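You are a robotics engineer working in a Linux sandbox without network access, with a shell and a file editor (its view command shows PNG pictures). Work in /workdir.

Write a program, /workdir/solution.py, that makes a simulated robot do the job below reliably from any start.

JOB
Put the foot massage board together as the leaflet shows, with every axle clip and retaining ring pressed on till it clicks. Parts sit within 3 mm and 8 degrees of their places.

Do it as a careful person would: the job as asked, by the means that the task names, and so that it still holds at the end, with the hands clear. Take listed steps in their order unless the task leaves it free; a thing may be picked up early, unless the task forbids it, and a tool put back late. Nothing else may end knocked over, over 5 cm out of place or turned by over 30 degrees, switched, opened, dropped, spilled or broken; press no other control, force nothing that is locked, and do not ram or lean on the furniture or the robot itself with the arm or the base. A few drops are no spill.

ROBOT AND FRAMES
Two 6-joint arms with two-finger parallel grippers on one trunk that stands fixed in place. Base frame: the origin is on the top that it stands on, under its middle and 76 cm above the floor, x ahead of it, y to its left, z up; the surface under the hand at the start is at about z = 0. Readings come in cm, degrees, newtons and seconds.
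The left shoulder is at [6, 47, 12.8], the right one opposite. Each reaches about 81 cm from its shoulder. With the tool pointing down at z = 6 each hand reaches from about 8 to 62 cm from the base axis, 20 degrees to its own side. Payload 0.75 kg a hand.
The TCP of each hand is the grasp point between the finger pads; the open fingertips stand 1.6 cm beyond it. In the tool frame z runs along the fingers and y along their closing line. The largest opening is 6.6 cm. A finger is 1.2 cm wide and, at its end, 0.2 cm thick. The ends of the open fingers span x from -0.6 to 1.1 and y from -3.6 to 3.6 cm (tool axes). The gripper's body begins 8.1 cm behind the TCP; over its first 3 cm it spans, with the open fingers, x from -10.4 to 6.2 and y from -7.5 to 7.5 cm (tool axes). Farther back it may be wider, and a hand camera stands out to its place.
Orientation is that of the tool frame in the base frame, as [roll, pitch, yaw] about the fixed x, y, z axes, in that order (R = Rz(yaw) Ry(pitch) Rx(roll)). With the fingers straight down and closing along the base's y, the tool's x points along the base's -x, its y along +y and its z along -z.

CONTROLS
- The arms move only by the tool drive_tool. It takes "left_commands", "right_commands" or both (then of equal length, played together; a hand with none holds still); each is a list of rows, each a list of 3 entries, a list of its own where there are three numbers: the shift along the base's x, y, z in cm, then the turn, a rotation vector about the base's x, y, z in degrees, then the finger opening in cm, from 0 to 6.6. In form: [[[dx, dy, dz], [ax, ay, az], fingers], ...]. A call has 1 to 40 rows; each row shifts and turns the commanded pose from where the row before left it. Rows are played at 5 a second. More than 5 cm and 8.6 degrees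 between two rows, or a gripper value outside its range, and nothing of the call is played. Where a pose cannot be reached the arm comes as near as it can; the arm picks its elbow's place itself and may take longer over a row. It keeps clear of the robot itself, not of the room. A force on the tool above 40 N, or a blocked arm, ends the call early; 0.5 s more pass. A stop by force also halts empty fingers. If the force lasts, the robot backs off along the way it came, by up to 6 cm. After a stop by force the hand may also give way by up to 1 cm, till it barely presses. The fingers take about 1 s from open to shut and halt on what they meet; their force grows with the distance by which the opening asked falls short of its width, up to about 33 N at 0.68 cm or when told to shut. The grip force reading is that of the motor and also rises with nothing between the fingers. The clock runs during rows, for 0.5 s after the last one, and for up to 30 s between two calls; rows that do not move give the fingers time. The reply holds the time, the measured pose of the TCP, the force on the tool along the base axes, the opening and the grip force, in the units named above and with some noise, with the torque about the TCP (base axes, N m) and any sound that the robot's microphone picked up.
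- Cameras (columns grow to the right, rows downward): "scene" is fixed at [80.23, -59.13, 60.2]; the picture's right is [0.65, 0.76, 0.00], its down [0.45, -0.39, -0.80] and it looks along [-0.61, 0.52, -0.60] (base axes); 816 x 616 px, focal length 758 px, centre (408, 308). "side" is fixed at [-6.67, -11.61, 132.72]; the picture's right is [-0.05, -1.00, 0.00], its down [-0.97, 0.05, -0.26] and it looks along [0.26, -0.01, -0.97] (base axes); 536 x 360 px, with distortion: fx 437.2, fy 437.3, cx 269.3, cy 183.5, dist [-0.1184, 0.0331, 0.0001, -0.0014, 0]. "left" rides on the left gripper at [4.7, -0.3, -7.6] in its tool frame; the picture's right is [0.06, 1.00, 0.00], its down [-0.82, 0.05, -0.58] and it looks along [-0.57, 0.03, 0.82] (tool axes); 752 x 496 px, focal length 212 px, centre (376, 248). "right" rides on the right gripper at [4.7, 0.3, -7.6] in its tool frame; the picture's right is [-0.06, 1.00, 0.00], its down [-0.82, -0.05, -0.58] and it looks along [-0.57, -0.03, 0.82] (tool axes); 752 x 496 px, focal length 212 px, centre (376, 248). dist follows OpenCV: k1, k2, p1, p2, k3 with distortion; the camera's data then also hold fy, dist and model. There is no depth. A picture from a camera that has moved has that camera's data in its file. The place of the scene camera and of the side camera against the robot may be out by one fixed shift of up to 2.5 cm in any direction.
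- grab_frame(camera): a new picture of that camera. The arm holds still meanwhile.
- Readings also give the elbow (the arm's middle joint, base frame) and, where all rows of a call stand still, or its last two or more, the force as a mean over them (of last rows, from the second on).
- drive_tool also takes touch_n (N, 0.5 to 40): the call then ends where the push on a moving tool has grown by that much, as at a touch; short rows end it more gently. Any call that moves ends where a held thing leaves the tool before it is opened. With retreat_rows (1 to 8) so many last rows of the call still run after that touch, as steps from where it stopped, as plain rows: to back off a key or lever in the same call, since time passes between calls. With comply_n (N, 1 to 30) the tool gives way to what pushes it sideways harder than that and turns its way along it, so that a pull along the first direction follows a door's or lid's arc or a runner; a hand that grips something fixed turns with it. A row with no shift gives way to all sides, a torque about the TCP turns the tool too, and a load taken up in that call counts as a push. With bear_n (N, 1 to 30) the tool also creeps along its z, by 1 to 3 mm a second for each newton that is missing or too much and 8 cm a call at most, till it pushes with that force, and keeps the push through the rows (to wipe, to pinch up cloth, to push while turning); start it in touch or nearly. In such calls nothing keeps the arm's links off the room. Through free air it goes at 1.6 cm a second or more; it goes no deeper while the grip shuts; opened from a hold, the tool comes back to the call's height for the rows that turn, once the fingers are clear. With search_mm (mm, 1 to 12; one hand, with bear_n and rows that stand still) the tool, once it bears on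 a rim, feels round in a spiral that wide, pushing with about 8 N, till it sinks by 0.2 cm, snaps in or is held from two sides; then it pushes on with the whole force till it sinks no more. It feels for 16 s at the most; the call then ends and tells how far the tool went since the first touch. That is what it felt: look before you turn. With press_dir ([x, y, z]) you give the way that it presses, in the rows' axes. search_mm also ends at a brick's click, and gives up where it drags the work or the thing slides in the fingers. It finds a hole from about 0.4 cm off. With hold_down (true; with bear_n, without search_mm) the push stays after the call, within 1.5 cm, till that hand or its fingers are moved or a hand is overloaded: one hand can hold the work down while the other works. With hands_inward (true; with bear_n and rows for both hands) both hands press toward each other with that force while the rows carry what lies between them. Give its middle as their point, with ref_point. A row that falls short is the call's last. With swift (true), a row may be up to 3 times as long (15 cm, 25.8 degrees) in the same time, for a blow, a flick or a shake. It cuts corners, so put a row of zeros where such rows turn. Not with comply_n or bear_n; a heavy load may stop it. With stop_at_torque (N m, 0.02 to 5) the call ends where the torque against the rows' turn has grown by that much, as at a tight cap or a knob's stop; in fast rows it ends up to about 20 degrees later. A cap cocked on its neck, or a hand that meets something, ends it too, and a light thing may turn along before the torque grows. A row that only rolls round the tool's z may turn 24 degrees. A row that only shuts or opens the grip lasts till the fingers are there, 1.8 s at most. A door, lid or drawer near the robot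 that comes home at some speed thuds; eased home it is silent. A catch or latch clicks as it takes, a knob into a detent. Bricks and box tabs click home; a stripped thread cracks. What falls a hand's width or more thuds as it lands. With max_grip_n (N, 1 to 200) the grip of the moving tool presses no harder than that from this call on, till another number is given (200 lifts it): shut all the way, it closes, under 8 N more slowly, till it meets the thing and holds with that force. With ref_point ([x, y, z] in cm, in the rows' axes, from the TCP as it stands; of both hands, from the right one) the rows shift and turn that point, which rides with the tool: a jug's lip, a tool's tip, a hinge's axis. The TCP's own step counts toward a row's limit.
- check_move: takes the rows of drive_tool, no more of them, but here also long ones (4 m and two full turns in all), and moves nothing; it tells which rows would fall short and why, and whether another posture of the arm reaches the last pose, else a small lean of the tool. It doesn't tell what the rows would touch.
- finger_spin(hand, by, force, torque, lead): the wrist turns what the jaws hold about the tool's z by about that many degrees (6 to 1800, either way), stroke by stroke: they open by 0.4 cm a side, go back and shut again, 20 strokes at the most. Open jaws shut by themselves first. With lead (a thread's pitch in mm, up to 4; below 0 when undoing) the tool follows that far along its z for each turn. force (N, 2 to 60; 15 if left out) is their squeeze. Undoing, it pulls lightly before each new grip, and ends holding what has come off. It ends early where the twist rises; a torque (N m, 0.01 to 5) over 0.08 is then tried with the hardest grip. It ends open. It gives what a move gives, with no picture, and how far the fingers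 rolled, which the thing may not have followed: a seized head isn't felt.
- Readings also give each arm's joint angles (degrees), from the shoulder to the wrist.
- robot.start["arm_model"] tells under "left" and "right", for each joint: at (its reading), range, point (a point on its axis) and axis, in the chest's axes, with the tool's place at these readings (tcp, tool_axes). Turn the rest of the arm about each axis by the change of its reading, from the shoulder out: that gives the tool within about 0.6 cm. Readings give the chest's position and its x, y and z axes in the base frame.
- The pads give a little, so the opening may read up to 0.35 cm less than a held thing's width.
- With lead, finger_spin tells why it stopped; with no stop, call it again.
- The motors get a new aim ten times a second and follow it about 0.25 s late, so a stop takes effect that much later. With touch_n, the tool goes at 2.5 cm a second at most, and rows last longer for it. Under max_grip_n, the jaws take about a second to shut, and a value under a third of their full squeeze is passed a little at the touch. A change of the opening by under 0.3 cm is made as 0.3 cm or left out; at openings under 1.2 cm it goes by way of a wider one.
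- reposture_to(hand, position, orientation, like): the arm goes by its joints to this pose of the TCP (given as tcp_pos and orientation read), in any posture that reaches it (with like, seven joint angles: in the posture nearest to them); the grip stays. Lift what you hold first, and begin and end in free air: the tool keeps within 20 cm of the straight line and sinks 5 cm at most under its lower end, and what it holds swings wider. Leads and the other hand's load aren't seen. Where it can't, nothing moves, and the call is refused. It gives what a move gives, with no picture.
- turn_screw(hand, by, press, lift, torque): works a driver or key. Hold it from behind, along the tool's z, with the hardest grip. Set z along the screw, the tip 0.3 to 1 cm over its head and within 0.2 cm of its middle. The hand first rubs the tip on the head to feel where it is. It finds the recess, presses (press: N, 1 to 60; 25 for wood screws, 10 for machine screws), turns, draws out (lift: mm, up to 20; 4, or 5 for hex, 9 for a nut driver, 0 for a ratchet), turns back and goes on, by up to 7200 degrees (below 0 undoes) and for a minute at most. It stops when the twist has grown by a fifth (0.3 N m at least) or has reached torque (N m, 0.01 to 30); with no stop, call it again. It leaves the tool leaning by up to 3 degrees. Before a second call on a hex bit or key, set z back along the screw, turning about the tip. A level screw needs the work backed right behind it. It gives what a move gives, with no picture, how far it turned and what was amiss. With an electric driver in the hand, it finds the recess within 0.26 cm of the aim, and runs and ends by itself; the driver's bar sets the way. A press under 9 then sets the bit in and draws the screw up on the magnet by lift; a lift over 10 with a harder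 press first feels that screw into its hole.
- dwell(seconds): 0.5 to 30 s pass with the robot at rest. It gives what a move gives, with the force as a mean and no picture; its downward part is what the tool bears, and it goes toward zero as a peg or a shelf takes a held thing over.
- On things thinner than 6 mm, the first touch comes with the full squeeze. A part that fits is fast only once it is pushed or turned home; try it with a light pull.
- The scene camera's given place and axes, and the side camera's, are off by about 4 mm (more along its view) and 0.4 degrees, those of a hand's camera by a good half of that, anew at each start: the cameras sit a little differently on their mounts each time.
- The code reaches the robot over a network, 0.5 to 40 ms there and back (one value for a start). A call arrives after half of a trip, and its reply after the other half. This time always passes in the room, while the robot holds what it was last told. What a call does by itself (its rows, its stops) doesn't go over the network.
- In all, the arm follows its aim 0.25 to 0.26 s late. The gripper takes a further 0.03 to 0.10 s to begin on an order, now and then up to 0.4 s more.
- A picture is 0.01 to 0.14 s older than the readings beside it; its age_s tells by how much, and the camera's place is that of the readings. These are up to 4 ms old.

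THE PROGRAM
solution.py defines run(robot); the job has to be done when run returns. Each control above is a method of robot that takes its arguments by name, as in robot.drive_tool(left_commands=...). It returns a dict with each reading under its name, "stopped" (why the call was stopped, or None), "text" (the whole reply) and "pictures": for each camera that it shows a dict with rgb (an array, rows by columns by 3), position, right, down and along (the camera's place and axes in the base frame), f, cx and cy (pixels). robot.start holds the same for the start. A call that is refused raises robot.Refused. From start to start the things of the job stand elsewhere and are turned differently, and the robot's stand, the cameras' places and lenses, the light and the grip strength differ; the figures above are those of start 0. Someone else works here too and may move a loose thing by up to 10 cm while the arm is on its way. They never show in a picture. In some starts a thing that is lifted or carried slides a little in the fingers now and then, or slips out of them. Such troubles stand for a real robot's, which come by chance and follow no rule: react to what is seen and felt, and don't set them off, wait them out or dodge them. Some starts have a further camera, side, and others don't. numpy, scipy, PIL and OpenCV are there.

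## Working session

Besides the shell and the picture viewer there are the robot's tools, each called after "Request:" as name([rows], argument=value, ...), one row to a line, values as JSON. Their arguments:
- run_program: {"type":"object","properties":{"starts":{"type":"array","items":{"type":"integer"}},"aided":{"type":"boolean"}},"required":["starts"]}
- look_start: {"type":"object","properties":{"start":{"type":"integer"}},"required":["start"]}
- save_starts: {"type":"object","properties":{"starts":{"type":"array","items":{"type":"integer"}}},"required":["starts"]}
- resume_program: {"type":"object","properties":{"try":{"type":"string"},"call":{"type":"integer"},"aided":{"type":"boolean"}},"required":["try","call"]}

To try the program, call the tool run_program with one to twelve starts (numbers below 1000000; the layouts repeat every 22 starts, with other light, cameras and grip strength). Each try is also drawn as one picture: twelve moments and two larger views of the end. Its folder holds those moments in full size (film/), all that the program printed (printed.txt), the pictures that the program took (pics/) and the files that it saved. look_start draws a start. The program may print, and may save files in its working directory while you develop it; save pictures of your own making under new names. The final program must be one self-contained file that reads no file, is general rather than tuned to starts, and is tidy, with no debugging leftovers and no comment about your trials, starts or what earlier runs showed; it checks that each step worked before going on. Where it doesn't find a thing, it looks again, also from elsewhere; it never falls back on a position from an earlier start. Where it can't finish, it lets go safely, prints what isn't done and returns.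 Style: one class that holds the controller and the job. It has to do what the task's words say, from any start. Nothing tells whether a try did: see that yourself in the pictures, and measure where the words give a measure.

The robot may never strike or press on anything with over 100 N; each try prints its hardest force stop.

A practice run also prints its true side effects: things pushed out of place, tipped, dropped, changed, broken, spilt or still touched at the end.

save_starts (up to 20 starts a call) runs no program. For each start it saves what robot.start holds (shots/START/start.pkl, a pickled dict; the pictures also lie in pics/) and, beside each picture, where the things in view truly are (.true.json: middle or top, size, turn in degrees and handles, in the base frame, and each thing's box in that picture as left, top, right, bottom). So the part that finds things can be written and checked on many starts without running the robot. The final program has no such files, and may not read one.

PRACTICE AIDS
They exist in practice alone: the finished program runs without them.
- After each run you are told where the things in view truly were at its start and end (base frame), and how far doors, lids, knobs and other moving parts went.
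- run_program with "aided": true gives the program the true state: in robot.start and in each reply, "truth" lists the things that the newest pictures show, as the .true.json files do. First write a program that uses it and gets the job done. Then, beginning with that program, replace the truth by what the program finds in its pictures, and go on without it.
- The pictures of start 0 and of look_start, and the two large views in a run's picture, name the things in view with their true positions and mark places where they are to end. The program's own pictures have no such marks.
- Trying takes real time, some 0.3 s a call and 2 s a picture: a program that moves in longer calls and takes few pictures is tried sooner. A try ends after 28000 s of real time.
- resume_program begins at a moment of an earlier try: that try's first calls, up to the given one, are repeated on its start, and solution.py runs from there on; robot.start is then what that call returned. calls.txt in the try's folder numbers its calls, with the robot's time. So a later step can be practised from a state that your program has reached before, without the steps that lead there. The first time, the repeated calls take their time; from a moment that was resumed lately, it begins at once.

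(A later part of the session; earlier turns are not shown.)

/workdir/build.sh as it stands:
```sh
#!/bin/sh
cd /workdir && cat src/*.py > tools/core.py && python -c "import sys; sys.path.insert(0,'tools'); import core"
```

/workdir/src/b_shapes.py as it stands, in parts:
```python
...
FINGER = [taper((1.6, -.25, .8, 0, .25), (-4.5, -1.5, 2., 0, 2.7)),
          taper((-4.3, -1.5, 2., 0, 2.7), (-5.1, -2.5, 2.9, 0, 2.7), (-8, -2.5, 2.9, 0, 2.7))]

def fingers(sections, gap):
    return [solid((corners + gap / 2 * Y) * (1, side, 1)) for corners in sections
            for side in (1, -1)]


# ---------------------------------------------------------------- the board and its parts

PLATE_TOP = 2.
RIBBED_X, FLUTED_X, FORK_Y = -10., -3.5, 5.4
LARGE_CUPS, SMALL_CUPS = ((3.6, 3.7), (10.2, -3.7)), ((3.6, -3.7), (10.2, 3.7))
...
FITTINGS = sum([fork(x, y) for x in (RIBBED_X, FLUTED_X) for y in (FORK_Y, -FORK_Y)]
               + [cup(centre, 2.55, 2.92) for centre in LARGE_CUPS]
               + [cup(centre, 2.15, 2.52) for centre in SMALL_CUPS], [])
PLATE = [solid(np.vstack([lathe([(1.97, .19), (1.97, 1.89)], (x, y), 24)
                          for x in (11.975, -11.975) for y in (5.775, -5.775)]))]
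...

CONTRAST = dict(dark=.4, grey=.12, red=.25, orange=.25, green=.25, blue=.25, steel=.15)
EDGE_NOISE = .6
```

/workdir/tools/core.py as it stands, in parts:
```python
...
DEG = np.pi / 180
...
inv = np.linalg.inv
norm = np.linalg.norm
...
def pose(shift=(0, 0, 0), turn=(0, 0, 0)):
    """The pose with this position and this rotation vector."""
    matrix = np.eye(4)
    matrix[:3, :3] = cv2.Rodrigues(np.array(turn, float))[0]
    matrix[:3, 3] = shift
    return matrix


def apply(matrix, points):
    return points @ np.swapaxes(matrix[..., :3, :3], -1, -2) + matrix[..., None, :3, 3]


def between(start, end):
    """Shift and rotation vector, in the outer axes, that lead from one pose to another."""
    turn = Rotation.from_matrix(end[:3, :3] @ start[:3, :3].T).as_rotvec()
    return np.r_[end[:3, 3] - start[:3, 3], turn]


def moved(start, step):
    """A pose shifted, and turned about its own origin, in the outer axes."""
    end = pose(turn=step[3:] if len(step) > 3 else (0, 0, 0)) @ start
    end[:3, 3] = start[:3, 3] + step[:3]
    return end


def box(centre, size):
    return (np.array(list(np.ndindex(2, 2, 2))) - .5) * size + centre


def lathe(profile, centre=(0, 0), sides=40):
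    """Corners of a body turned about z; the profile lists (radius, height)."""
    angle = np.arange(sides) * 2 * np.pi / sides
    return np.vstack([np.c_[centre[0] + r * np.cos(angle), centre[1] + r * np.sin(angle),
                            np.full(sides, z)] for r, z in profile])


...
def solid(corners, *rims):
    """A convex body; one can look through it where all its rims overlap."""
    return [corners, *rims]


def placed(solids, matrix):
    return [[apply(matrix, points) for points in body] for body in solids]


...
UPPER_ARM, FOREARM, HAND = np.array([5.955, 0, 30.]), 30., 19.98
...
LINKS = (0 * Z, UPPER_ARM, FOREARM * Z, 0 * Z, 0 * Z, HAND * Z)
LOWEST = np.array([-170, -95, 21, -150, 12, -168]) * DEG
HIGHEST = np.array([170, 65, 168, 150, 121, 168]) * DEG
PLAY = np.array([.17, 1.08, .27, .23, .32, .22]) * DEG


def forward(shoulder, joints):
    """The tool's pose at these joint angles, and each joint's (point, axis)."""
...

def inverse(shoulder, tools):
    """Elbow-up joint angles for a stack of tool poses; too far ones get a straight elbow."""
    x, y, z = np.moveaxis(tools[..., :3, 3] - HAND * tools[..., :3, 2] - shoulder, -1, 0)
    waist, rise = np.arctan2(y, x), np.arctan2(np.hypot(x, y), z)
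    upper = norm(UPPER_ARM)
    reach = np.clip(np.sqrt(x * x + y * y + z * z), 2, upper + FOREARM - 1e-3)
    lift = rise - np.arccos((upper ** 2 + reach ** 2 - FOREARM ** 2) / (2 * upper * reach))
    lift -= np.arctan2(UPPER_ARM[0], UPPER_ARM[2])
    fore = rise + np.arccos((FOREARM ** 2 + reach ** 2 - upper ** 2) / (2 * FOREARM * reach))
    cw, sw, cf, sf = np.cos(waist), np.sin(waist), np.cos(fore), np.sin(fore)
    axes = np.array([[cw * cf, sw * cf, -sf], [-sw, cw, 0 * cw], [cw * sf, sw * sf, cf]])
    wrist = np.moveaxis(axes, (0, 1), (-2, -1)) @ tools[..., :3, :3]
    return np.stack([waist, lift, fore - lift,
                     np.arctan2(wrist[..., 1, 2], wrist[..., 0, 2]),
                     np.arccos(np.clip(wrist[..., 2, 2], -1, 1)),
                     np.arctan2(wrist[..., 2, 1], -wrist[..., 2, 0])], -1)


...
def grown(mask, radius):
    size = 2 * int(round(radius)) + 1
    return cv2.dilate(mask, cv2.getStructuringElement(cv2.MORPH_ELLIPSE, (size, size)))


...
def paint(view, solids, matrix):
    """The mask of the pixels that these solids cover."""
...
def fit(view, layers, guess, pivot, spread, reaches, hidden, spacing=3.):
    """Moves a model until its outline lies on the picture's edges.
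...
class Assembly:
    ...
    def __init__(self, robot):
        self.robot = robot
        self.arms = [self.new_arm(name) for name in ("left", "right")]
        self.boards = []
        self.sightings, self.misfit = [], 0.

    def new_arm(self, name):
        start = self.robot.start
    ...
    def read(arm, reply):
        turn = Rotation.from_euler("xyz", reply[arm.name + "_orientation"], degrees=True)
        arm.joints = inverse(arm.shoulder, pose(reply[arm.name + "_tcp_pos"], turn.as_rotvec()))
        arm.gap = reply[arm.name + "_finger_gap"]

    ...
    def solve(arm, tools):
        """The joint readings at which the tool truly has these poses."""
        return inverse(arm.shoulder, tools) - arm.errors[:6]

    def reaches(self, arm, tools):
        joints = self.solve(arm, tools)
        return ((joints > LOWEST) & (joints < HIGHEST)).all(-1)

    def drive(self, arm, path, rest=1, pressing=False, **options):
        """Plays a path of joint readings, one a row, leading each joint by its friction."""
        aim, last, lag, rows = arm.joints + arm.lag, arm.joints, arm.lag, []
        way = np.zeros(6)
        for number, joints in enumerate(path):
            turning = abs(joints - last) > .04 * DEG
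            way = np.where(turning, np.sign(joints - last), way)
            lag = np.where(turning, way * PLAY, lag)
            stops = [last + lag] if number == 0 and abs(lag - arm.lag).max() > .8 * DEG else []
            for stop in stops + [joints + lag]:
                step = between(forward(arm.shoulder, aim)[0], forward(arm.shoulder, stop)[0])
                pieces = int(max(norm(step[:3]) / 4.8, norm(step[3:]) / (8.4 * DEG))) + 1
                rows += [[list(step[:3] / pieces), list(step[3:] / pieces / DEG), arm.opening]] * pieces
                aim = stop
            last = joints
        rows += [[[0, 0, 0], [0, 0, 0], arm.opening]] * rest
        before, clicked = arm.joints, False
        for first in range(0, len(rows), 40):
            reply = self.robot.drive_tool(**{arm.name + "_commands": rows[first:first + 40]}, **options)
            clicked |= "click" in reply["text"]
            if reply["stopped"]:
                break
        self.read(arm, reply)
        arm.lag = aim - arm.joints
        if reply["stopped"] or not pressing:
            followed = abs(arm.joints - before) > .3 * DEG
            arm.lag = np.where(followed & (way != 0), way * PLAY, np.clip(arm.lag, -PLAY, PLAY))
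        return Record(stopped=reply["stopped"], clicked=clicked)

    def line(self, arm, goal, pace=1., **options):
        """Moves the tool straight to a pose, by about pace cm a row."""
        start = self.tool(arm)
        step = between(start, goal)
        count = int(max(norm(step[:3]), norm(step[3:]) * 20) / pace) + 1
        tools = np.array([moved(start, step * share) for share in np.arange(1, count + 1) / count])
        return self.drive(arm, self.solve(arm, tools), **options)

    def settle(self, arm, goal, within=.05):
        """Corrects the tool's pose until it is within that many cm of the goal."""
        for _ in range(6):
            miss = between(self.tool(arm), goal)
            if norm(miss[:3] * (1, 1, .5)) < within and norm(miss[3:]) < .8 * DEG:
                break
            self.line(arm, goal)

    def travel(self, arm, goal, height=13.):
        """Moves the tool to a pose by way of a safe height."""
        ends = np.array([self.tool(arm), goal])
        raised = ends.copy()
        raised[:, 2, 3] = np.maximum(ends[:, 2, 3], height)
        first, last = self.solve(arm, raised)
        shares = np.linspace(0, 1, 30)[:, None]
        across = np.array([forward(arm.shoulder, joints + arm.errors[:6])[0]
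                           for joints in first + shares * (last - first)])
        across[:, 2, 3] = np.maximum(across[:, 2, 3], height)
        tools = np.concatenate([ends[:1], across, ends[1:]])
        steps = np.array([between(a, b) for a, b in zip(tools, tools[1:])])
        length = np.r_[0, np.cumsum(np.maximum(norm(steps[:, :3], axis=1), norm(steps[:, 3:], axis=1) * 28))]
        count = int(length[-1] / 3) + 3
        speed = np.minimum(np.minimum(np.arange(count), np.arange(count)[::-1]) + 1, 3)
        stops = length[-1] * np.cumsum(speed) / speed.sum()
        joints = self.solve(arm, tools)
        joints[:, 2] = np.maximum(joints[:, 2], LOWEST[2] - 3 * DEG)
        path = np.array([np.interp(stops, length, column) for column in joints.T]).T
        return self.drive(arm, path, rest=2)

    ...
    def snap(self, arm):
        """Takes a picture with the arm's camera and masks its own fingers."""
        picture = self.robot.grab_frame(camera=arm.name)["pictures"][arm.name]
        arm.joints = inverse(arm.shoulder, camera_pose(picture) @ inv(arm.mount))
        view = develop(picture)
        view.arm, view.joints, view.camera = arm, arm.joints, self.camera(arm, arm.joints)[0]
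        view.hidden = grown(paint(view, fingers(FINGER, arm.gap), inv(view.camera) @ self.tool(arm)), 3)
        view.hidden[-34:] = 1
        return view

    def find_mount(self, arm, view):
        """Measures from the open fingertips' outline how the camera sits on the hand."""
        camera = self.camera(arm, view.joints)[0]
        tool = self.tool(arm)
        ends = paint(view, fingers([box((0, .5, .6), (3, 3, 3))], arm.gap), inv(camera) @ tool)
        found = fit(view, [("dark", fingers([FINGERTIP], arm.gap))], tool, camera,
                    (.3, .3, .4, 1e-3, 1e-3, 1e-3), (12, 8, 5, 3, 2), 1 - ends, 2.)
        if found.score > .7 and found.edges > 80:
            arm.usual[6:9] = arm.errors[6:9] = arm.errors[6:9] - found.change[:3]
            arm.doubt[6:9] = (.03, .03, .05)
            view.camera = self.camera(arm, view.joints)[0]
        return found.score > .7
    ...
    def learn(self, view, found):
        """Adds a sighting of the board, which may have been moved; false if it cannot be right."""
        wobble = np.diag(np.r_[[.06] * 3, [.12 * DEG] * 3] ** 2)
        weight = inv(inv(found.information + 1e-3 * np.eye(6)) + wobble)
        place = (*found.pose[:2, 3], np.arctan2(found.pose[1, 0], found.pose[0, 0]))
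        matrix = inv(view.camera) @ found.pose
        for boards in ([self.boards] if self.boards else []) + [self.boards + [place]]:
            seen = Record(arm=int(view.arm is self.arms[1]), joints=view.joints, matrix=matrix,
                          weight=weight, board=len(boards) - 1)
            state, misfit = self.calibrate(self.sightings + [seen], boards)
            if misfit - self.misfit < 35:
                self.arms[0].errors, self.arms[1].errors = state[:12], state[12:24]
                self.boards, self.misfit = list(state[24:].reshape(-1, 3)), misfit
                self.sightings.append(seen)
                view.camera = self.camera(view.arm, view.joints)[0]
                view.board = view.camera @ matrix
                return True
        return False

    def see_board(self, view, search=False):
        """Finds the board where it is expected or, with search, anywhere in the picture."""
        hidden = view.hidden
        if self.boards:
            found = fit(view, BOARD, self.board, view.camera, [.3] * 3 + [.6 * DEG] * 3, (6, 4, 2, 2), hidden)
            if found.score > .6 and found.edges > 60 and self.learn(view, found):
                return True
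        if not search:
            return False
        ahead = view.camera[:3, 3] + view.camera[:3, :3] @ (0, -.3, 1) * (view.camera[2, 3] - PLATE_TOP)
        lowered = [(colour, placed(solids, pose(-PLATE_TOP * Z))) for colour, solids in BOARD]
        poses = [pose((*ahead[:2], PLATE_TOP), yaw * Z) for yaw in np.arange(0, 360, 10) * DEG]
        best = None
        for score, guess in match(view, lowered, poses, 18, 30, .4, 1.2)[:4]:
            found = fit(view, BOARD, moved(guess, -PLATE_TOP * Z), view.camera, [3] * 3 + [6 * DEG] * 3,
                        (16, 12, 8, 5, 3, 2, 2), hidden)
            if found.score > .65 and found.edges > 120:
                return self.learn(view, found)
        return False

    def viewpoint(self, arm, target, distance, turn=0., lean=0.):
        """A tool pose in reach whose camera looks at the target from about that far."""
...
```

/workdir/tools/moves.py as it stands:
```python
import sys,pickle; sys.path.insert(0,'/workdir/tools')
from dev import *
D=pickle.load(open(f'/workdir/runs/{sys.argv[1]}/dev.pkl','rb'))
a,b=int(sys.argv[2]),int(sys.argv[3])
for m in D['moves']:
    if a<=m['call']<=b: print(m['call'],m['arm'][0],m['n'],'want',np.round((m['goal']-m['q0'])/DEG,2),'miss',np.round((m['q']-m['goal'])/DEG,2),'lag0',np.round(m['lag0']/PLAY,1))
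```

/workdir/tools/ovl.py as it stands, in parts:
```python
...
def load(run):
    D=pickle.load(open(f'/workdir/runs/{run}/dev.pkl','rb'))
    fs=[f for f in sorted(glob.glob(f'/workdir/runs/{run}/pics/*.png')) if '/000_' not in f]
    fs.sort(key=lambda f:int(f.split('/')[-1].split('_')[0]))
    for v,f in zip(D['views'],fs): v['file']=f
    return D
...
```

View /workdir/view/a.png

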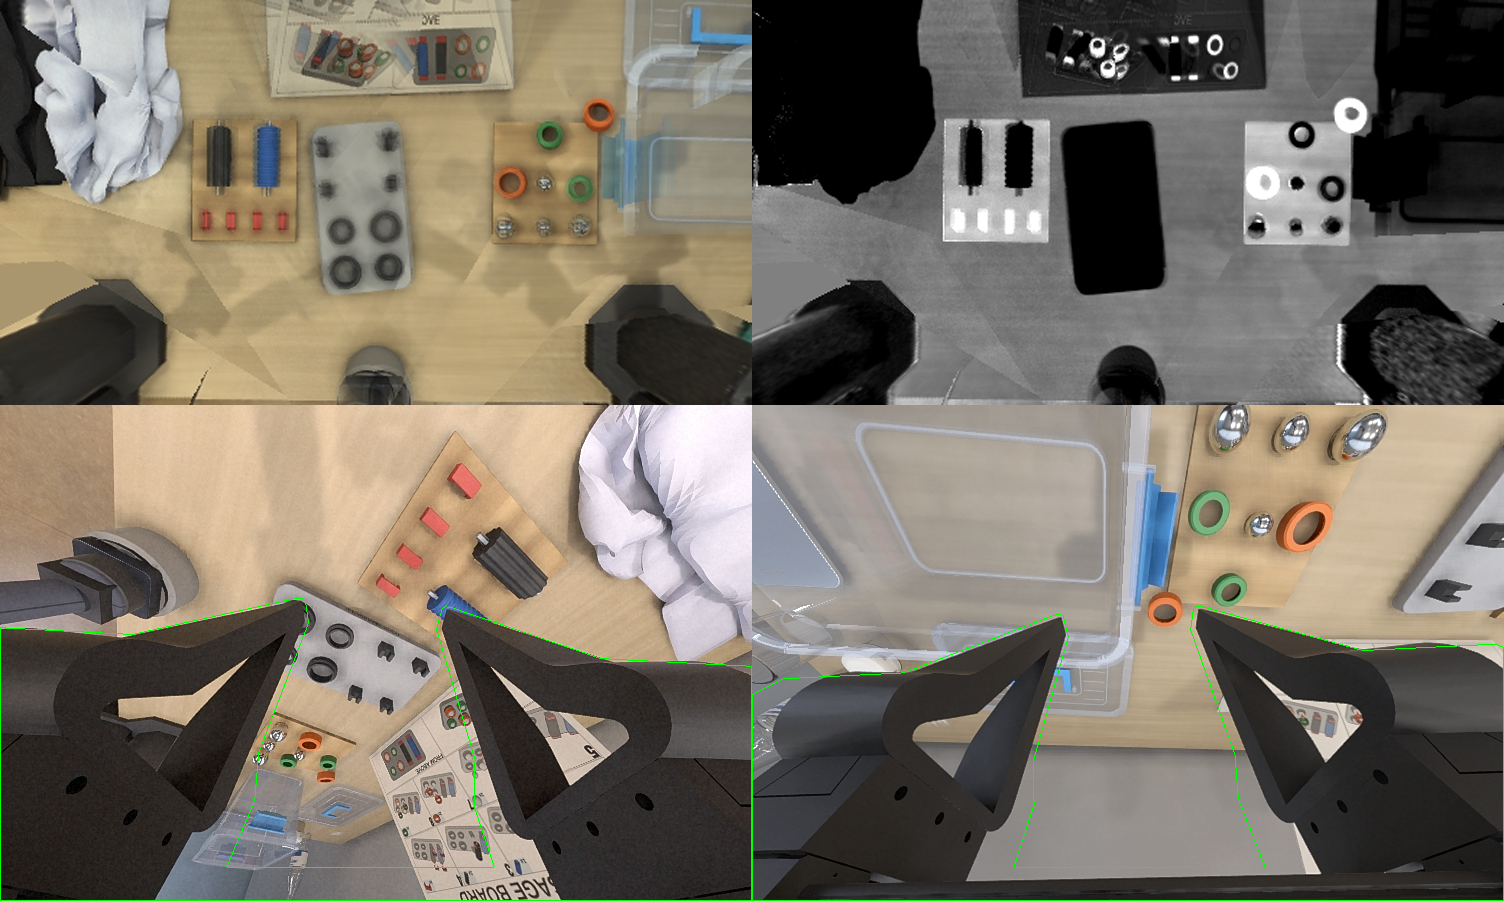

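```bash
cd /workdir
python - <<'E'
s=open('src/a_geometry.py').read()
s=s.replace('''LOWEST = np.array([-170, -95, 21, -150, 12, -168]) * DEG''','''LOWEST = np.array([-170, -95, 33, -150, 12, -168]) * DEG''')
s=s.replace('''PLAY = np.array([.17, 1.08, .27, .23, .32, .22]) * DEG
''','''SAG = np.array([0, .6, .3, 0, 0, 0]) * DEG
STRETCH = 59.8
DOWN = pose(turn=np.pi * Y)
''')
s=s.replace('def inverse(shoulder, tools):\n    """Elbow-up joint angles for a stack of tool poses; too far ones get a straight elbow."""','def inverse(shoulder, tools, stretch=60.58):\n    """Elbow-up joint angles for a stack of tool poses; too far ones are drawn in."""')
s=s.replace("2, upper + FOREARM - 1e-3)","2, stretch)")
s+='''def play(joints):
    """How far each joint trails its command; the shoulder's friction grows with its load."""
    out = UPPER_ARM[2] * np.sin(joints[1] + .2) + FOREARM * np.sin(joints[1] + joints[2])
    return np.array([.14, .38 + .015 * out, .42, .16, .3, .17]) * DEG


'''
open('src/a_geometry.py','w').write(s)

s=open('src/b_shapes.py').read()
s=s.replace('''def fingers(sections, gap):''','''BODY = [box((0, 0, -9.6), (6, 15.8, 3.8)), box((-6.7, 0, -11.5), (8.4, 6, 3.6)),
        box((4.6, 0, -8.6), (4.2, 2.2, 3.2)), box((0, 0, -16), (7, 8, 10))]
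PAD_X = .15
GRIP_ROOM = .9


def fingers(sections, gap):''')
s=s.replace('''# ---------------------------------------------------------------- the board and its parts''','''def hand_points(gap):
    """Points all over the hand, densest at the fingertips, for testing its clearance."""
    def lattice(corners, *shares):
        corners = corners.reshape(2, 2, 2, 3)
        weights = [np.c_[1 - share, share] for share in shares]
        return np.einsum("ai,bj,ck,ijkl->abcl", *weights, corners).reshape(-1, 3)

    def even(count):
        return np.linspace(0, 1, count)

    finger = np.vstack([lattice(FINGER[0], even(7) ** 1.7, even(3), even(2)),
                        lattice(FINGER[1][4:], even(2), even(3), even(2))]) + gap / 2 * Y
    body = [lattice(corners, *(even(int(size / 3) + 2) for size in np.ptp(corners, axis=0)))
            for corners in BODY]
    return np.vstack([finger, finger * (1, -1, 1), *body])


# ---------------------------------------------------------------- the board and its parts''')
s=s.replace('''CONTRAST =''','''
def turns(axis, degrees):
    return np.array([pose(turn=angle * DEG * axis) for angle in degrees])


def combined(first, second):
    return (first[:, None] @ second).reshape(-1, 4, 4)


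def grasps(leans, depth, closing=X):
    """Tool poses in a part's frame: jaws along closing, leant about that line."""
    start = pose(turn=np.cross(Y, closing) * np.pi / 2) @ DOWN
    return start @ turns(Y, leans) @ pose((-PAD_X, 0, -depth))


def roller(name, colour, x):
    body = [solid(lathe([(1.8, -4.4), (1.8, 4.4)]))]
    return Record(name=name, colour=colour, solids=placed(body, pose(turn=np.pi / 2 * X)), radius=6.,
                  seats=[pose((x, 0, 4.1))], entry=1.2, clicks=False,
                  twins=combined(turns(Z, (0, 180)), turns(Y, range(0, 360, 10))),
                  grasps=grasps((0, 15, -15), .6), widths=[3.6] * 3,
                  rests=[pose(1.85 * Z)], yaws=range(0, 180, 15))


def ball(name, radius, cups):
    sphere = lathe([(radius * np.cos(a), radius * np.sin(a)) for a in np.linspace(-1.5, 1.5, 21)])
    leans = np.concatenate([turns(X, (0, 15, -15, 30, -30)), turns(Y, (15, -15))])
    return Record(name=name, colour="steel", solids=[solid(sphere)], radius=radius,
                  seats=[pose((*centre, PLATE_TOP + radius)) for centre in cups], entry=.7,
                  clicks=False, twins=combined(turns(Z, range(0, 360, 15)), leans),
                  grasps=grasps((0,), .8), widths=[2 * radius], rests=[pose(radius * Z)], yaws=(0,))


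def ring(name, colour, radius, height, hole, cups, step):
    top, leans = height / 2, range(0, 360, 10)
    body = solid(lathe([(radius, -top), (radius, top - .3), (radius - .3, top)]),
                 lathe([(hole, top)]), lathe([(hole, top - .4)]), lathe([(radius - .35, -top)]))
    return Record(name=name, colour=colour, solids=[body], radius=radius,
                  seats=[pose((*centre, step + top)) for centre in cups], entry=.9, clicks=True,
                  twins=turns(Z, range(0, 360, 15)), grasps=grasps(leans, 1.),
                  widths=[2 * radius] * len(leans), yaws=range(0, 360, 30),
                  rests=[pose(top * Z), pose(top * Z, np.pi * X), pose(radius * Z, np.pi / 2 * X)])


def clip():
    legs = [box((side * 1.335, 0, 0), (.43, 1.4, 1.66)) for side in (1, -1)]
    leans = range(0, 360, 10)
    return Record(name="axle clip", colour="red", radius=1.9, entry=1.5, clicks=True,
                  solids=[solid(corners) for corners in legs + [box((0, 0, .63), (3.1, 1.4, .4))]],
                  seats=[pose((x, y, 4.25)) for x in (RIBBED_X, FLUTED_X) for y in (FORK_Y, -FORK_Y)],
                  twins=turns(Z, (0, 180)), yaws=range(0, 360, 15),
                  grasps=np.concatenate([grasps(leans[:1], 1.05), grasps(leans[1:], 1.25),
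                                         grasps(leans, 1.25, Y)]),
                  widths=[3.1] * len(leans) + [1.4] * len(leans),
                  rests=[pose(.83 * Z), pose(.7 * Z, np.pi / 2 * X), pose(.83 * Z, np.pi * X),
                         pose(1.55 * Z, np.pi / 2 * Y)])


# The kinds of parts in the leaflet's order. seats: their places on the board; entry: how far
# above its seat a part is lined up; twins: turns that leave it alike; rests: ways it can lie.
KINDS = [roller("ribbed roller", "blue", RIBBED_X), roller("fluted roller", "dark", FLUTED_X),
         clip(), ball("large steel ball", 1.8, LARGE_CUPS), ball("small steel ball", 1.4, SMALL_CUPS),
         ring("large retaining ring", "orange", 2.55, 1.9, 1.6, LARGE_CUPS, 2.92),
         ring("small retaining ring", "green", 2.15, 1.7, 1.25, SMALL_CUPS, 2.52)]

CONTRAST =''')
open('src/b_shapes.py','w').write(s)

s=open('src/f_class.py').read()
s=s.replace("return inverse(arm.shoulder, tools) - arm.errors[:6]","return inverse(arm.shoulder, tools, STRETCH) - arm.errors[:6]")
s=s.replace('''        joints = self.solve(arm, tools)
        return ((joints > LOWEST) & (joints < HIGHEST)).all(-1)''','''        joints = inverse(arm.shoulder, tools) - arm.errors[:6]
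        return ((joints > LOWEST) & (joints < HIGHEST)).all(-1)''')
a=s.index('    def drive('); b=s.index('    def line(')
s=s[:a]+'''    def drive(self, arm, path, rest=1, pressing=False, **options):
        """Plays a path of joint readings, one a row, leading each joint by its friction."""
        def commanded(joints):
            return forward(arm.shoulder, joints - SAG)[0]

        aim, last, lag, way, rows = arm.joints + arm.lag, arm.joints, arm.lag, np.zeros(6), []
        for joints in path:
            turning = abs(joints - last) > .04 * DEG
            way = np.where(turning, np.sign(joints - last), way)
            lag = np.where(turning, way * play(joints), lag)
            preload = [last + lag] if not rows and abs(lag - arm.lag).max() > DEG else []
            for stop in preload + [joints + lag]:
                step = between(commanded(aim), commanded(stop))
                pieces = int(max(norm(step[:3]) / 4.8, norm(step[3:]) / (8.4 * DEG))) + 1
                step = step / pieces
                rows += [[step[:3].tolist(), (step[3:] / DEG).tolist(), arm.opening]] * pieces
                aim = stop
            last = joints
        rows += [[[0, 0, 0], [0, 0, 0], arm.opening]] * rest
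        before, clicked = arm.joints, False
        for first in range(0, len(rows), 40):
            reply = self.robot.drive_tool(**{arm.name + "_commands": rows[first:first + 40]}, **options)
            clicked |= "click" in reply["text"]
            if reply["stopped"]:
                break
        self.read(arm, reply)
        arm.lag, limit = aim - arm.joints, play(arm.joints)
        if reply["stopped"] or not pressing:
            followed = (abs(arm.joints - before) > .3 * DEG) & (way != 0)
            arm.lag = np.where(followed, way * limit, np.clip(arm.lag, -limit, limit))
        return Record(stopped=reply["stopped"], clicked=clicked)

'''+s[b:]
a=s.index('    def settle('); b=s.index('    def travel(')
s=s[:a]+'''    def settle(self, arm, goal, within=.06):
        """Corrects the tool's pose until it is within that many cm of the goal."""
        for _ in range(8):
            tool, hinges = forward(arm.shoulder, arm.joints + arm.errors[:6])
            miss = between(tool, goal)
            if norm(miss[3:]) > 1.2 * DEG or norm(miss[:3]) > .6:
                self.line(arm, goal)
            elif norm(miss[:3] * (1, 1, .4)) > within:
                levers = np.cross(hinges[:3, 1], tool[:3, 3] - hinges[:3, 0]).T
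                step = np.linalg.solve(levers.T @ levers + np.eye(3), levers.T @ miss[:3])
                self.drive(arm, [arm.joints + np.r_[step, 0, 0, 0]])
            else:
                return True
        return False

'''+s[b:]
s=s.replace('''        joints = self.solve(arm, tools)
        joints[:, 2] = np.maximum(joints[:, 2], LOWEST[2] - 3 * DEG)
        path = np.array([np.interp(stops, length, column) for column in joints.T]).T''','''        path = np.array([np.interp(stops, length, column) for column in self.solve(arm, tools).T]).T''')
s=s.replace("self.sightings, self.misfit = [], 0.","self.sightings, self.misfit = [], 0.\n        self.loose, self.mounted = [], []\n        self.ground = np.zeros(MAP_SIZE, np.float32)")
s=s.replace('''        view.hidden[-34:] = 1
        return view
''','''        view.hidden[-34:] = 1
        view.tool = self.tool(arm)
        return view

    def cover(self, view, things):
        """The view's hidden pixels together with those that these things cover."""
        mask = np.zeros(view.size, np.uint8)
        for solids, place in things:
            mask |= paint(view, solids, inv(view.camera) @ place)
        return view.hidden | grown(mask, 3)

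    def on_board(self):
        return [(kind.solids, self.board @ seat) for kind, seat in self.mounted]
''')
s=s.replace('''        hidden = view.hidden
        if self.boards:
''','''        held = view.arm.held
        carried = [(held.kind.solids, view.tool @ held.grip)] if held else []
        hidden = self.cover(view, carried)
        if self.boards:
''').replace("(6, 4, 2, 2), hidden)","(6, 4, 2, 2),\n                        self.cover(view, carried + self.on_board()))")
s=s.replace("                view.board = view.camera @ matrix\n","                view.tool, view.board = self.tool(view.arm), view.camera @ matrix\n")
open('src/f_class.py','w').write(s)
E
cat > src/e_terrain.py <<'E'
# ---------------------------------------------------------------- the table as a height map

CELL = .2
MAP_CORNER, MAP_SIZE = np.array([-8., -76.]), (400, 760)


def cells(points):
    """Row and column of the map for points in the base frame."""
    index = np.round((points[..., :2] - MAP_CORNER) / CELL).astype(int)
    return np.clip(index[..., 0], 0, MAP_SIZE[0] - 1), np.clip(index[..., 1], 0, MAP_SIZE[1] - 1)


def raise_map(heights, solids, place):
    for corners, *_ in placed(solids, place):
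        outer = cv2.convexHull(np.int32(np.c_[cells(corners)[::-1]]))
        column, row, width, depth = cv2.boundingRect(outer)
        patch = cv2.fillConvexPoly(np.zeros((depth, width), np.float32), outer - np.int32([column, row]),
                                   float(corners[:, 2].max()))
        window = heights[row:row + depth, column:column + width]
        np.maximum(window, patch, out=window)


def way_out(tool):
    """The direction, as near to straight up as can be, in which open jaws leave a part."""
    way = Z - tool[2, 1] * tool[:3, 1]
    return way / norm(way)


E
cat > src/g_plan.py <<'E'

    # ------------------------------------------------------------ planning

    def terrain(self, without=None):
        """The heights of everything, widened by a tight and by a generous margin."""
        heights = self.ground.copy()
        things = [(part.kind.solids, part.pose) for part in self.loose if part is not without]
        for solids, place in things + self.on_board() + [(FITTINGS + PLATE, self.board)]:
            raise_map(heights, solids, place)
        return grown(heights, .2 / CELL), grown(heights, .6 / CELL)

    def rate(self, arm, tools, width, terrain):
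        """What each tool pose costs with jaws opened for this width; infinite if it cannot be."""
        costs = np.full(len(tools), np.inf)
        usable = tools[:, 2, 2] < -np.cos(62 * DEG)
        for lift in (0, 3):
            usable[usable] = self.reaches(arm, pose(lift * Z) @ tools[usable])
        tools = tools[usable]
        points = apply(tools, hand_points(width + GRIP_ROOM))
        where = cells(points)
        tight, roomy = ((points[..., 2] - heights[where]).min(1) for heights in terrain)
        joints = self.solve(arm, tools) / DEG
        cost = ((np.arccos(np.clip(-tools[:, 2, 2], -1, 1)) / (25 * DEG)) ** 2 + 2. * (roomy < .1)
                + .4 * (joints[:, 5] / 120) ** 4 + (40 / joints[:, 2]) ** 4)
        costs[usable] = np.where(tight > .1, cost, np.inf)
        return costs

    def options(self, kind, place, terrain):
        """The cost of each grasp on a part at this place, by arm and grasp, with the best twin."""
        tools = place @ kind.twins @ kind.grasps[:, None]
        costs = np.empty((2, *tools.shape[:2]))
        for number, arm in enumerate(self.arms):
            for width in set(kind.widths):
                same = np.equal(kind.widths, width)
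                rated = self.rate(arm, tools[same].reshape(-1, 4, 4), width, terrain)
                costs[number, same] = rated.reshape(-1, len(kind.twins))
        return costs.min(2), tools[np.arange(len(tools)), costs.argmin(2)]
E
cat > tools/dev.py <<'E'
"""instrumentation for practice runs"""
import pickle, time, numpy as np, copy, builtins, os
import core
from core import *
np.set_printoptions(suppress=True,linewidth=200,precision=2)
def log(*a):
    with open('log.txt','a') as f: builtins.print(*a,file=f)
KIND={k.name:k for k in KINDS}
class Spy:
    def __init__(s,r,n=0): s.r=r; s.start=r.start; s.Refused=r.Refused; s.n=n; s.truth=r.start.get('truth'); s.last=r.start; s.pic=None; s.time=0
    def __getattr__(s,name):
        f=getattr(s.r,name)
        def call(**k):
            out=f(**k); s.n+=1
            if name=='grab_frame': s.truth=out.get('truth'); s.pic=out['pictures'][k['camera']]
            else:
                s.last=out; s.time=out.get('time',s.time)
                lines=[l for l in out['text'].split('\n') if not l.startswith(('time','left_','right_','chest','left joints','right joints','truth'))]
                if lines: log('   [call %d]'%s.n,' | '.join(lines)[:300])
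            return out
        return call
def true_pose(t):
    k=KIND[t['name']]
    if 'roller' in k.name: return pose(t['centre'],t['yaw']*DEG*Z)
    return pose(t['centre'],t['yaw']*DEG*Z)
class Dev(Assembly):
    def __init__(s,robot):
        super().__init__(Spy(robot)); s.views=[]; s.moves=[]
    def snap(s,arm):
        v=super().snap(arm); s.k=len(s.views)
        s.views.append(dict(n=s.robot.n,arm=arm.name,joints=v.joints,gap=arm.gap,truth=s.robot.truth,camera=v.camera,errors=arm.errors.copy(),tool=s.tool(arm),f=v.f,held=arm.held and (arm.held.kind.name,arm.held.grip.copy()),
            board=s.board if s.boards else None,mounted=[(k.name,T) for k,T in s.mounted],loose=[(p.kind.name,p.pose) for p in s.loose],tag=getattr(s,'tag',None)))
        return v
    def drive(s,arm,path,**k):
        q0,l0=arm.joints,arm.lag; r=super().drive(arm,path,**k)
        if len(path): s.moves.append(dict(arm=arm.name,q0=q0,lag0=l0,goal=path[-1],prev=path[-2] if len(path)>1 else q0,n=len(path),q=arm.joints,k=k,call=s.robot.n))
        return r
    def settle(s,arm,goal,*a,**k):
        n=s.robot.n; e0=between(s.tool(arm),goal)[:3]; r=super().settle(arm,goal,*a,**k); log('  settle',s.robot.n-n,e0,between(s.tool(arm),goal)[:3]); return r
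    def dump(s):
        pickle.dump(dict(views=s.views,moves=s.moves,arms={a.name:dict(shoulder=a.shoulder,mount=a.mount,errors=a.errors) for a in s.arms},boards=s.boards,sightings=s.sightings),open('dev.pkl','wb'))
    def checkpoint(s,name):
        class P(pickle.Pickler):
            def persistent_id(p,o): return o.name if any(o is k for k in KINDS) else None
        with open(f'ck_{name}.pkl','wb') as f: P(f).dump((s.robot.n,{k:v for k,v in vars(s).items() if k not in('robot','views','moves')}))
        log('checkpoint',name,'call',s.robot.n)
    @classmethod
    def resume(c,robot,path):
        class U(pickle.Unpickler):
            def persistent_load(u,n): return KIND[n]
        n,state=U(open(path,'rb')).load(); s=c.__new__(c); vars(s).update(state); s.robot=Spy(robot,n); s.views=[]; s.moves=[]; return s
E
./build.sh
cat > tools/exp1.py <<'E'
from dev import *
def survey(d):
    L,R=d.arms
    for a,o in((R,L),(L,R)):
        park(d,o); side=np.sign(a.shoulder[1])
        tgt=np.array([29,-6,2.]) if not d.boards else d.board[:3,3]+2*Z
        d.travel(a,d.viewpoint(a,tgt,32),18); v=d.snap(a); log(a.name,'mount',d.find_mount(a,v),a.errors[6:9]); log('board',d.see_board(v,True),d.boards,d.misfit)
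        for dist,turn,lean,off in((24,70,0,0),(22,-70,0,0),(20,0,25,0),(18,0,0,6),(18,0,0,-6)):
            T=d.viewpoint(a,apply(d.board,np.array([off,0,2.]))[0],dist,turn*DEG,lean*DEG)
            if T is None: log('none'); continue
            d.travel(a,T); v=d.snap(a); ok=d.see_board(v,True); log(ok,len(d.boards),'misfit %.1f'%d.misfit,a.errors[:6]/DEG)
def park(d,a): d.travel(a,pose(a.shoulder+(22,0,14),np.pi*Y),20)
def truth_of(d,kind,P):
    c=[t for t in d.robot.truth if t['name']==kind.name]
    return min(c,key=lambda t:norm(P-t['centre'])) if c else None
def rel(d,kind,seat):
    b=[t for t in d.robot.truth if t['name']=='massage board']; t=truth_of(d,kind,(d.board@seat)[:3,3])
    if not b or not t: return None
    B=pose((*b[0]['centre'][:2],0),b[0]['yaw']*DEG*Z); return apply(inv(B),np.array(t['centre']))[0]-seat[:3,3],t['yaw']-b[0]['yaw'],t['tilt']
def see_held(d,v):
    h=v.arm.held; T=v.tool@h.grip; pv=v.tool.copy(); pv[:3,3]=T[:3,3]
    hid=v.hidden&~grown(paint(v,h.kind.solids,inv(v.camera)@T),8) if h.kind.colour!='dark' else v.hidden
    rot=1e-3 if h.kind.colour=='steel' else 5*DEG
    f=fit(v,[(h.kind.colour,h.kind.solids)],T,pv,[.3,.15,.3,rot,rot,rot],(8,5,3,2,2),v.hidden,2.)
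    log('  held %.2f %d'%(f.score,f.edges),f.change[:3] if f.edges else '',f.change[3:]/DEG if f.edges else '')
    if f.score>.5: h.grip=inv(v.tool)@f.pose
def fetch(d,part,seat):
    k=part.kind; ter=d.terrain(part)
    c0,t0=d.options(k,part.pose,ter); c1,t1=d.options(k,d.board@pose((0 if k.clicks else .6)*Z)@seat,ter); c=c0+c1
    n,g=np.unravel_index(c.argmin(),c.shape); log(k.name,'cost',c0[n,g],c1[n,g],n,g)
    if not np.isfinite(c[n,g]): return None
    a=d.arms[n]; o=d.arms[1-n]
    if abs(d.tool(o)[1,3])<40: park(d,o)
    T=t0[n,g]; grip=inv(T)@part.pose; a.opening=6.6
    d.travel(a,moved(T,way_out(T)*5)); d.tag='pre '+k.name; v=d.snap(a); d.see_board(v)
    rot=1e-3 if k.colour=='steel' else 2*DEG
    f=fit(v,[(k.colour,k.solids)],part.pose,pose(part.pose[:3,3]),[.5,.5,.1,rot,rot,10*DEG],(12,8,5,3,2,2),v.hidden,2.)
    log('  part %.2f %d'%(f.score,f.edges),f.pose[:3,3],truth_of(d,k,part.pose[:3,3])['centre'])
    if f.score>.4: part.pose=f.pose
    T=part.pose@inv(grip); a.opening=min(6.6,k.widths[g]+GRIP_ROOM)
    d.line(a,moved(T,way_out(T)*2.2)); d.settle(a,moved(T,way_out(T)*2.2),.1); d.line(a,T,.5); d.settle(a,T,.1)
    grip=inv(d.tool(a))@part.pose; d.grip(a,0); log('  gap',a.gap,d.robot.last[a.name+'_grip_force'])
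    grip[1,3]=0; a.held=Record(kind=k,grip=grip); d.loose=[p for p in d.loose if p is not part]
    d.line(a,moved(T,way_out(T)*5)); d.tag='held '+k.name; v=d.snap(a); log('  gap',a.gap); see_held(d,v)
    tw=min(k.twins,key=lambda w:norm(between(d.board@seat@w@inv(a.held.grip),t1[n,g])[3:]))
    d.travel(a,pose(3.6*Z)@d.board@seat@tw@inv(a.held.grip)); d.tag='hover '+k.name
    for lift in(k.entry+.4,k.entry):
        v=d.snap(a); ok=d.see_board(v); B=v.board if ok else d.board; log('  board',ok,len(d.boards),between(d.board@seat,B@seat)[:3],rel(d,k,seat)); see_held(d,v)
        G=B@seat@tw@inv(a.held.grip); d.line(a,pose(lift*Z)@G,.5); d.settle(a,pose(lift*Z)@G)
    return a,G
def state(d,a,G,t=''):
    l=d.robot.last; log('  ',t,'off',between(G,d.tool(a))[:3],'F',l[a.name+'_contact_force'],'gap',a.gap)
def press(d,a,G,k,seat,steps=(0,.6,1.2,1.8,2.3)):
    for i,over in enumerate(steps):
        if i==0: r=d.line(a,G,.3,pressing=True,rest=2)
        else:
            r=d.robot.drive_tool(**{a.name+'_commands':[[[0,0,-(over-steps[i-1])/2],[0,0,0],a.opening]]*2+[[[0,0,0],[0,0,0],a.opening]]*2}); aim=a.joints+a.lag; d.read(a,r)
            a.lag=inverse(a.shoulder,pose(-(over-steps[i-1])*Z)@forward(a.shoulder,aim)[0])-a.joints; r=Record(clicked='click' in r['text'],stopped=r['stopped'])
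        state(d,a,G,over); d.snap(a); log('     truth',rel(d,k,seat))
        if r.clicked or r.stopped: break
    return r.clicked
def finish(d,a,k,seat):
    d.line(a,d.tool(a)@pose(-.05*Z),pressing=False); d.grip(a,a.gap+GRIP_ROOM); a.held=None; T=d.tool(a); d.line(a,moved(T,way_out(T)*5)); d.mounted.append((k,seat)); d.tag='done '+k.name; a.opening=6.6
    d.grip(a,6.6); v=d.snap(a); log('  placed',d.see_board(v),rel(d,k,seat))
E
cat > solution.py <<'E'
import sys; sys.path.insert(0,'/workdir/tools')
from exp1 import *
def run(robot):
    d=Dev(robot); L,R=d.arms
    try:
        d.loose=[Record(kind=KIND[t['name']],pose=true_pose(t)) for t in robot.start['truth'] if t['name'] in KIND]
        for p in d.loose: raise_map(d.ground,[solid(lathe([(8,.9)]))],pose((*p.pose[:2,3],0)))
        survey(d); d.checkpoint('survey')
        for k in KINDS:
            for seat in k.seats:
                cand=sorted([p for p in d.loose if p.kind is k and (k.name!='axle clip' or p.pose[2,3]>1.7)],key=lambda p:norm(p.pose[:3,3]-R.shoulder))
                out=fetch(d,cand[0],seat) if cand else None
                if out is None: continue
                a,G=out; d.checkpoint('entry%d'%len(d.mounted))
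                if k.clicks: press(d,a,G,k,seat)
                elif k.colour!='steel': d.line(a,pose(.15*Z)@G,.3); state(d,a,G)
                finish(d,a,k,seat)
    finally: d.dump()
E
```

```text
(no output)
```

Request:
run_program(starts=[8], aided=true)

```text
start 8: the program ran to its end; ended at 561 s after 426 calls; force stops 11, the hardest at 47 N; side effects: none; picture: runs/010_start8/film.png
truly, at the start (base frame, cm): massage board middle [30.3, -12.0, 2.4], turned -92.0 degrees; ribbed roller middle [32.0, 9.1, 2.8], turned -90.0 degrees; fluted roller middle [32.0, 17.1, 2.8], turned -90.0 degrees; large steel ball middle [21.1, -32.8, 2.7], turned -81.0 degrees; large steel ball middle [21.0, -45.2, 2.7], turned -90.0 degrees; small steel ball middle [21.0, -39.0, 2.3], turned -90.0 degrees; small steel ball middle [28.5, -39.0, 2.3], turned -90.0 degrees; axle clip middle [21.5, 19.6, 1.8], turned 0.0 degrees; axle clip middle [21.5, 15.2, 1.8], turned 0.0 degrees; axle clip middle [21.5, 10.8, 1.8], turned 0.0 degrees; axle clip middle [20.8, 5.9, 1.6], turned -65.0 degrees; large retaining ring middle [28.5, -33.4, 1.8], turned -90.0 degrees; large retaining ring middle [35.9, -42.1, 1.8], turned 178.0 degrees; small retaining ring middle [37.5, -31.2, 1.7], turned -89.0 degrees; small retaining ring middle [27.7, -45.0, 1.7], turned -90.0 degrees; shorts middle [48.9, 55.9, 1.0], its own corners (two of the hem, then the upper outer ends) [[22.7, 65.6, 0.2], [27.7, 42.5, 0.2], [74.2, 48.8, 1.4], [68.7, 68.6, 0.2]], the middle of its top edge [72.2, 57.0, 0.6], 49% lying open
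truly, at the end (base frame, cm): massage board middle [30.0, -12.5, 2.4], turned -93.0 degrees; ribbed roller middle [30.7, -2.6, 4.1], turned -93.0 degrees; fluted roller middle [30.0, -9.1, 4.1], turned 87.0 degrees; large steel ball middle [25.8, -22.5, 3.8], turned -85.0 degrees; large steel ball middle [33.6, -16.4, 3.8], turned -54.0 degrees; small steel ball middle [26.1, -16.0, 3.4], turned -60.0 degrees; small steel ball middle [33.1, -23.0, 3.4], turned -91.0 degrees; axle clip middle [35.6, -9.3, 4.4], turned 87.0 degrees; axle clip middle [25.1, -2.3, 4.4], turned 88.0 degrees; axle clip middle [35.9, -2.8, 4.4], turned 87.0 degrees; axle clip middle [21.0, 5.8, 1.6], turned -65.0 degrees; large retaining ring middle [33.5, -16.3, 4.1], turned -81.0 degrees; large retaining ring middle [25.8, -22.5, 3.9], turned -129.0 degrees; small retaining ring middle [33.0, -23.5, 3.8], turned -69.0 degrees; small retaining ring middle [27.7, -45.0, 1.7], turned -90.0 degrees; ball board middle [28.5, -38.9, 0.6], turned -90.0 degrees
truly, parts that move: table box left latch turns from 0 (shut) to 150 (open) degrees: 148 at the start, 148 to 150 on the way, 150 at the end
```

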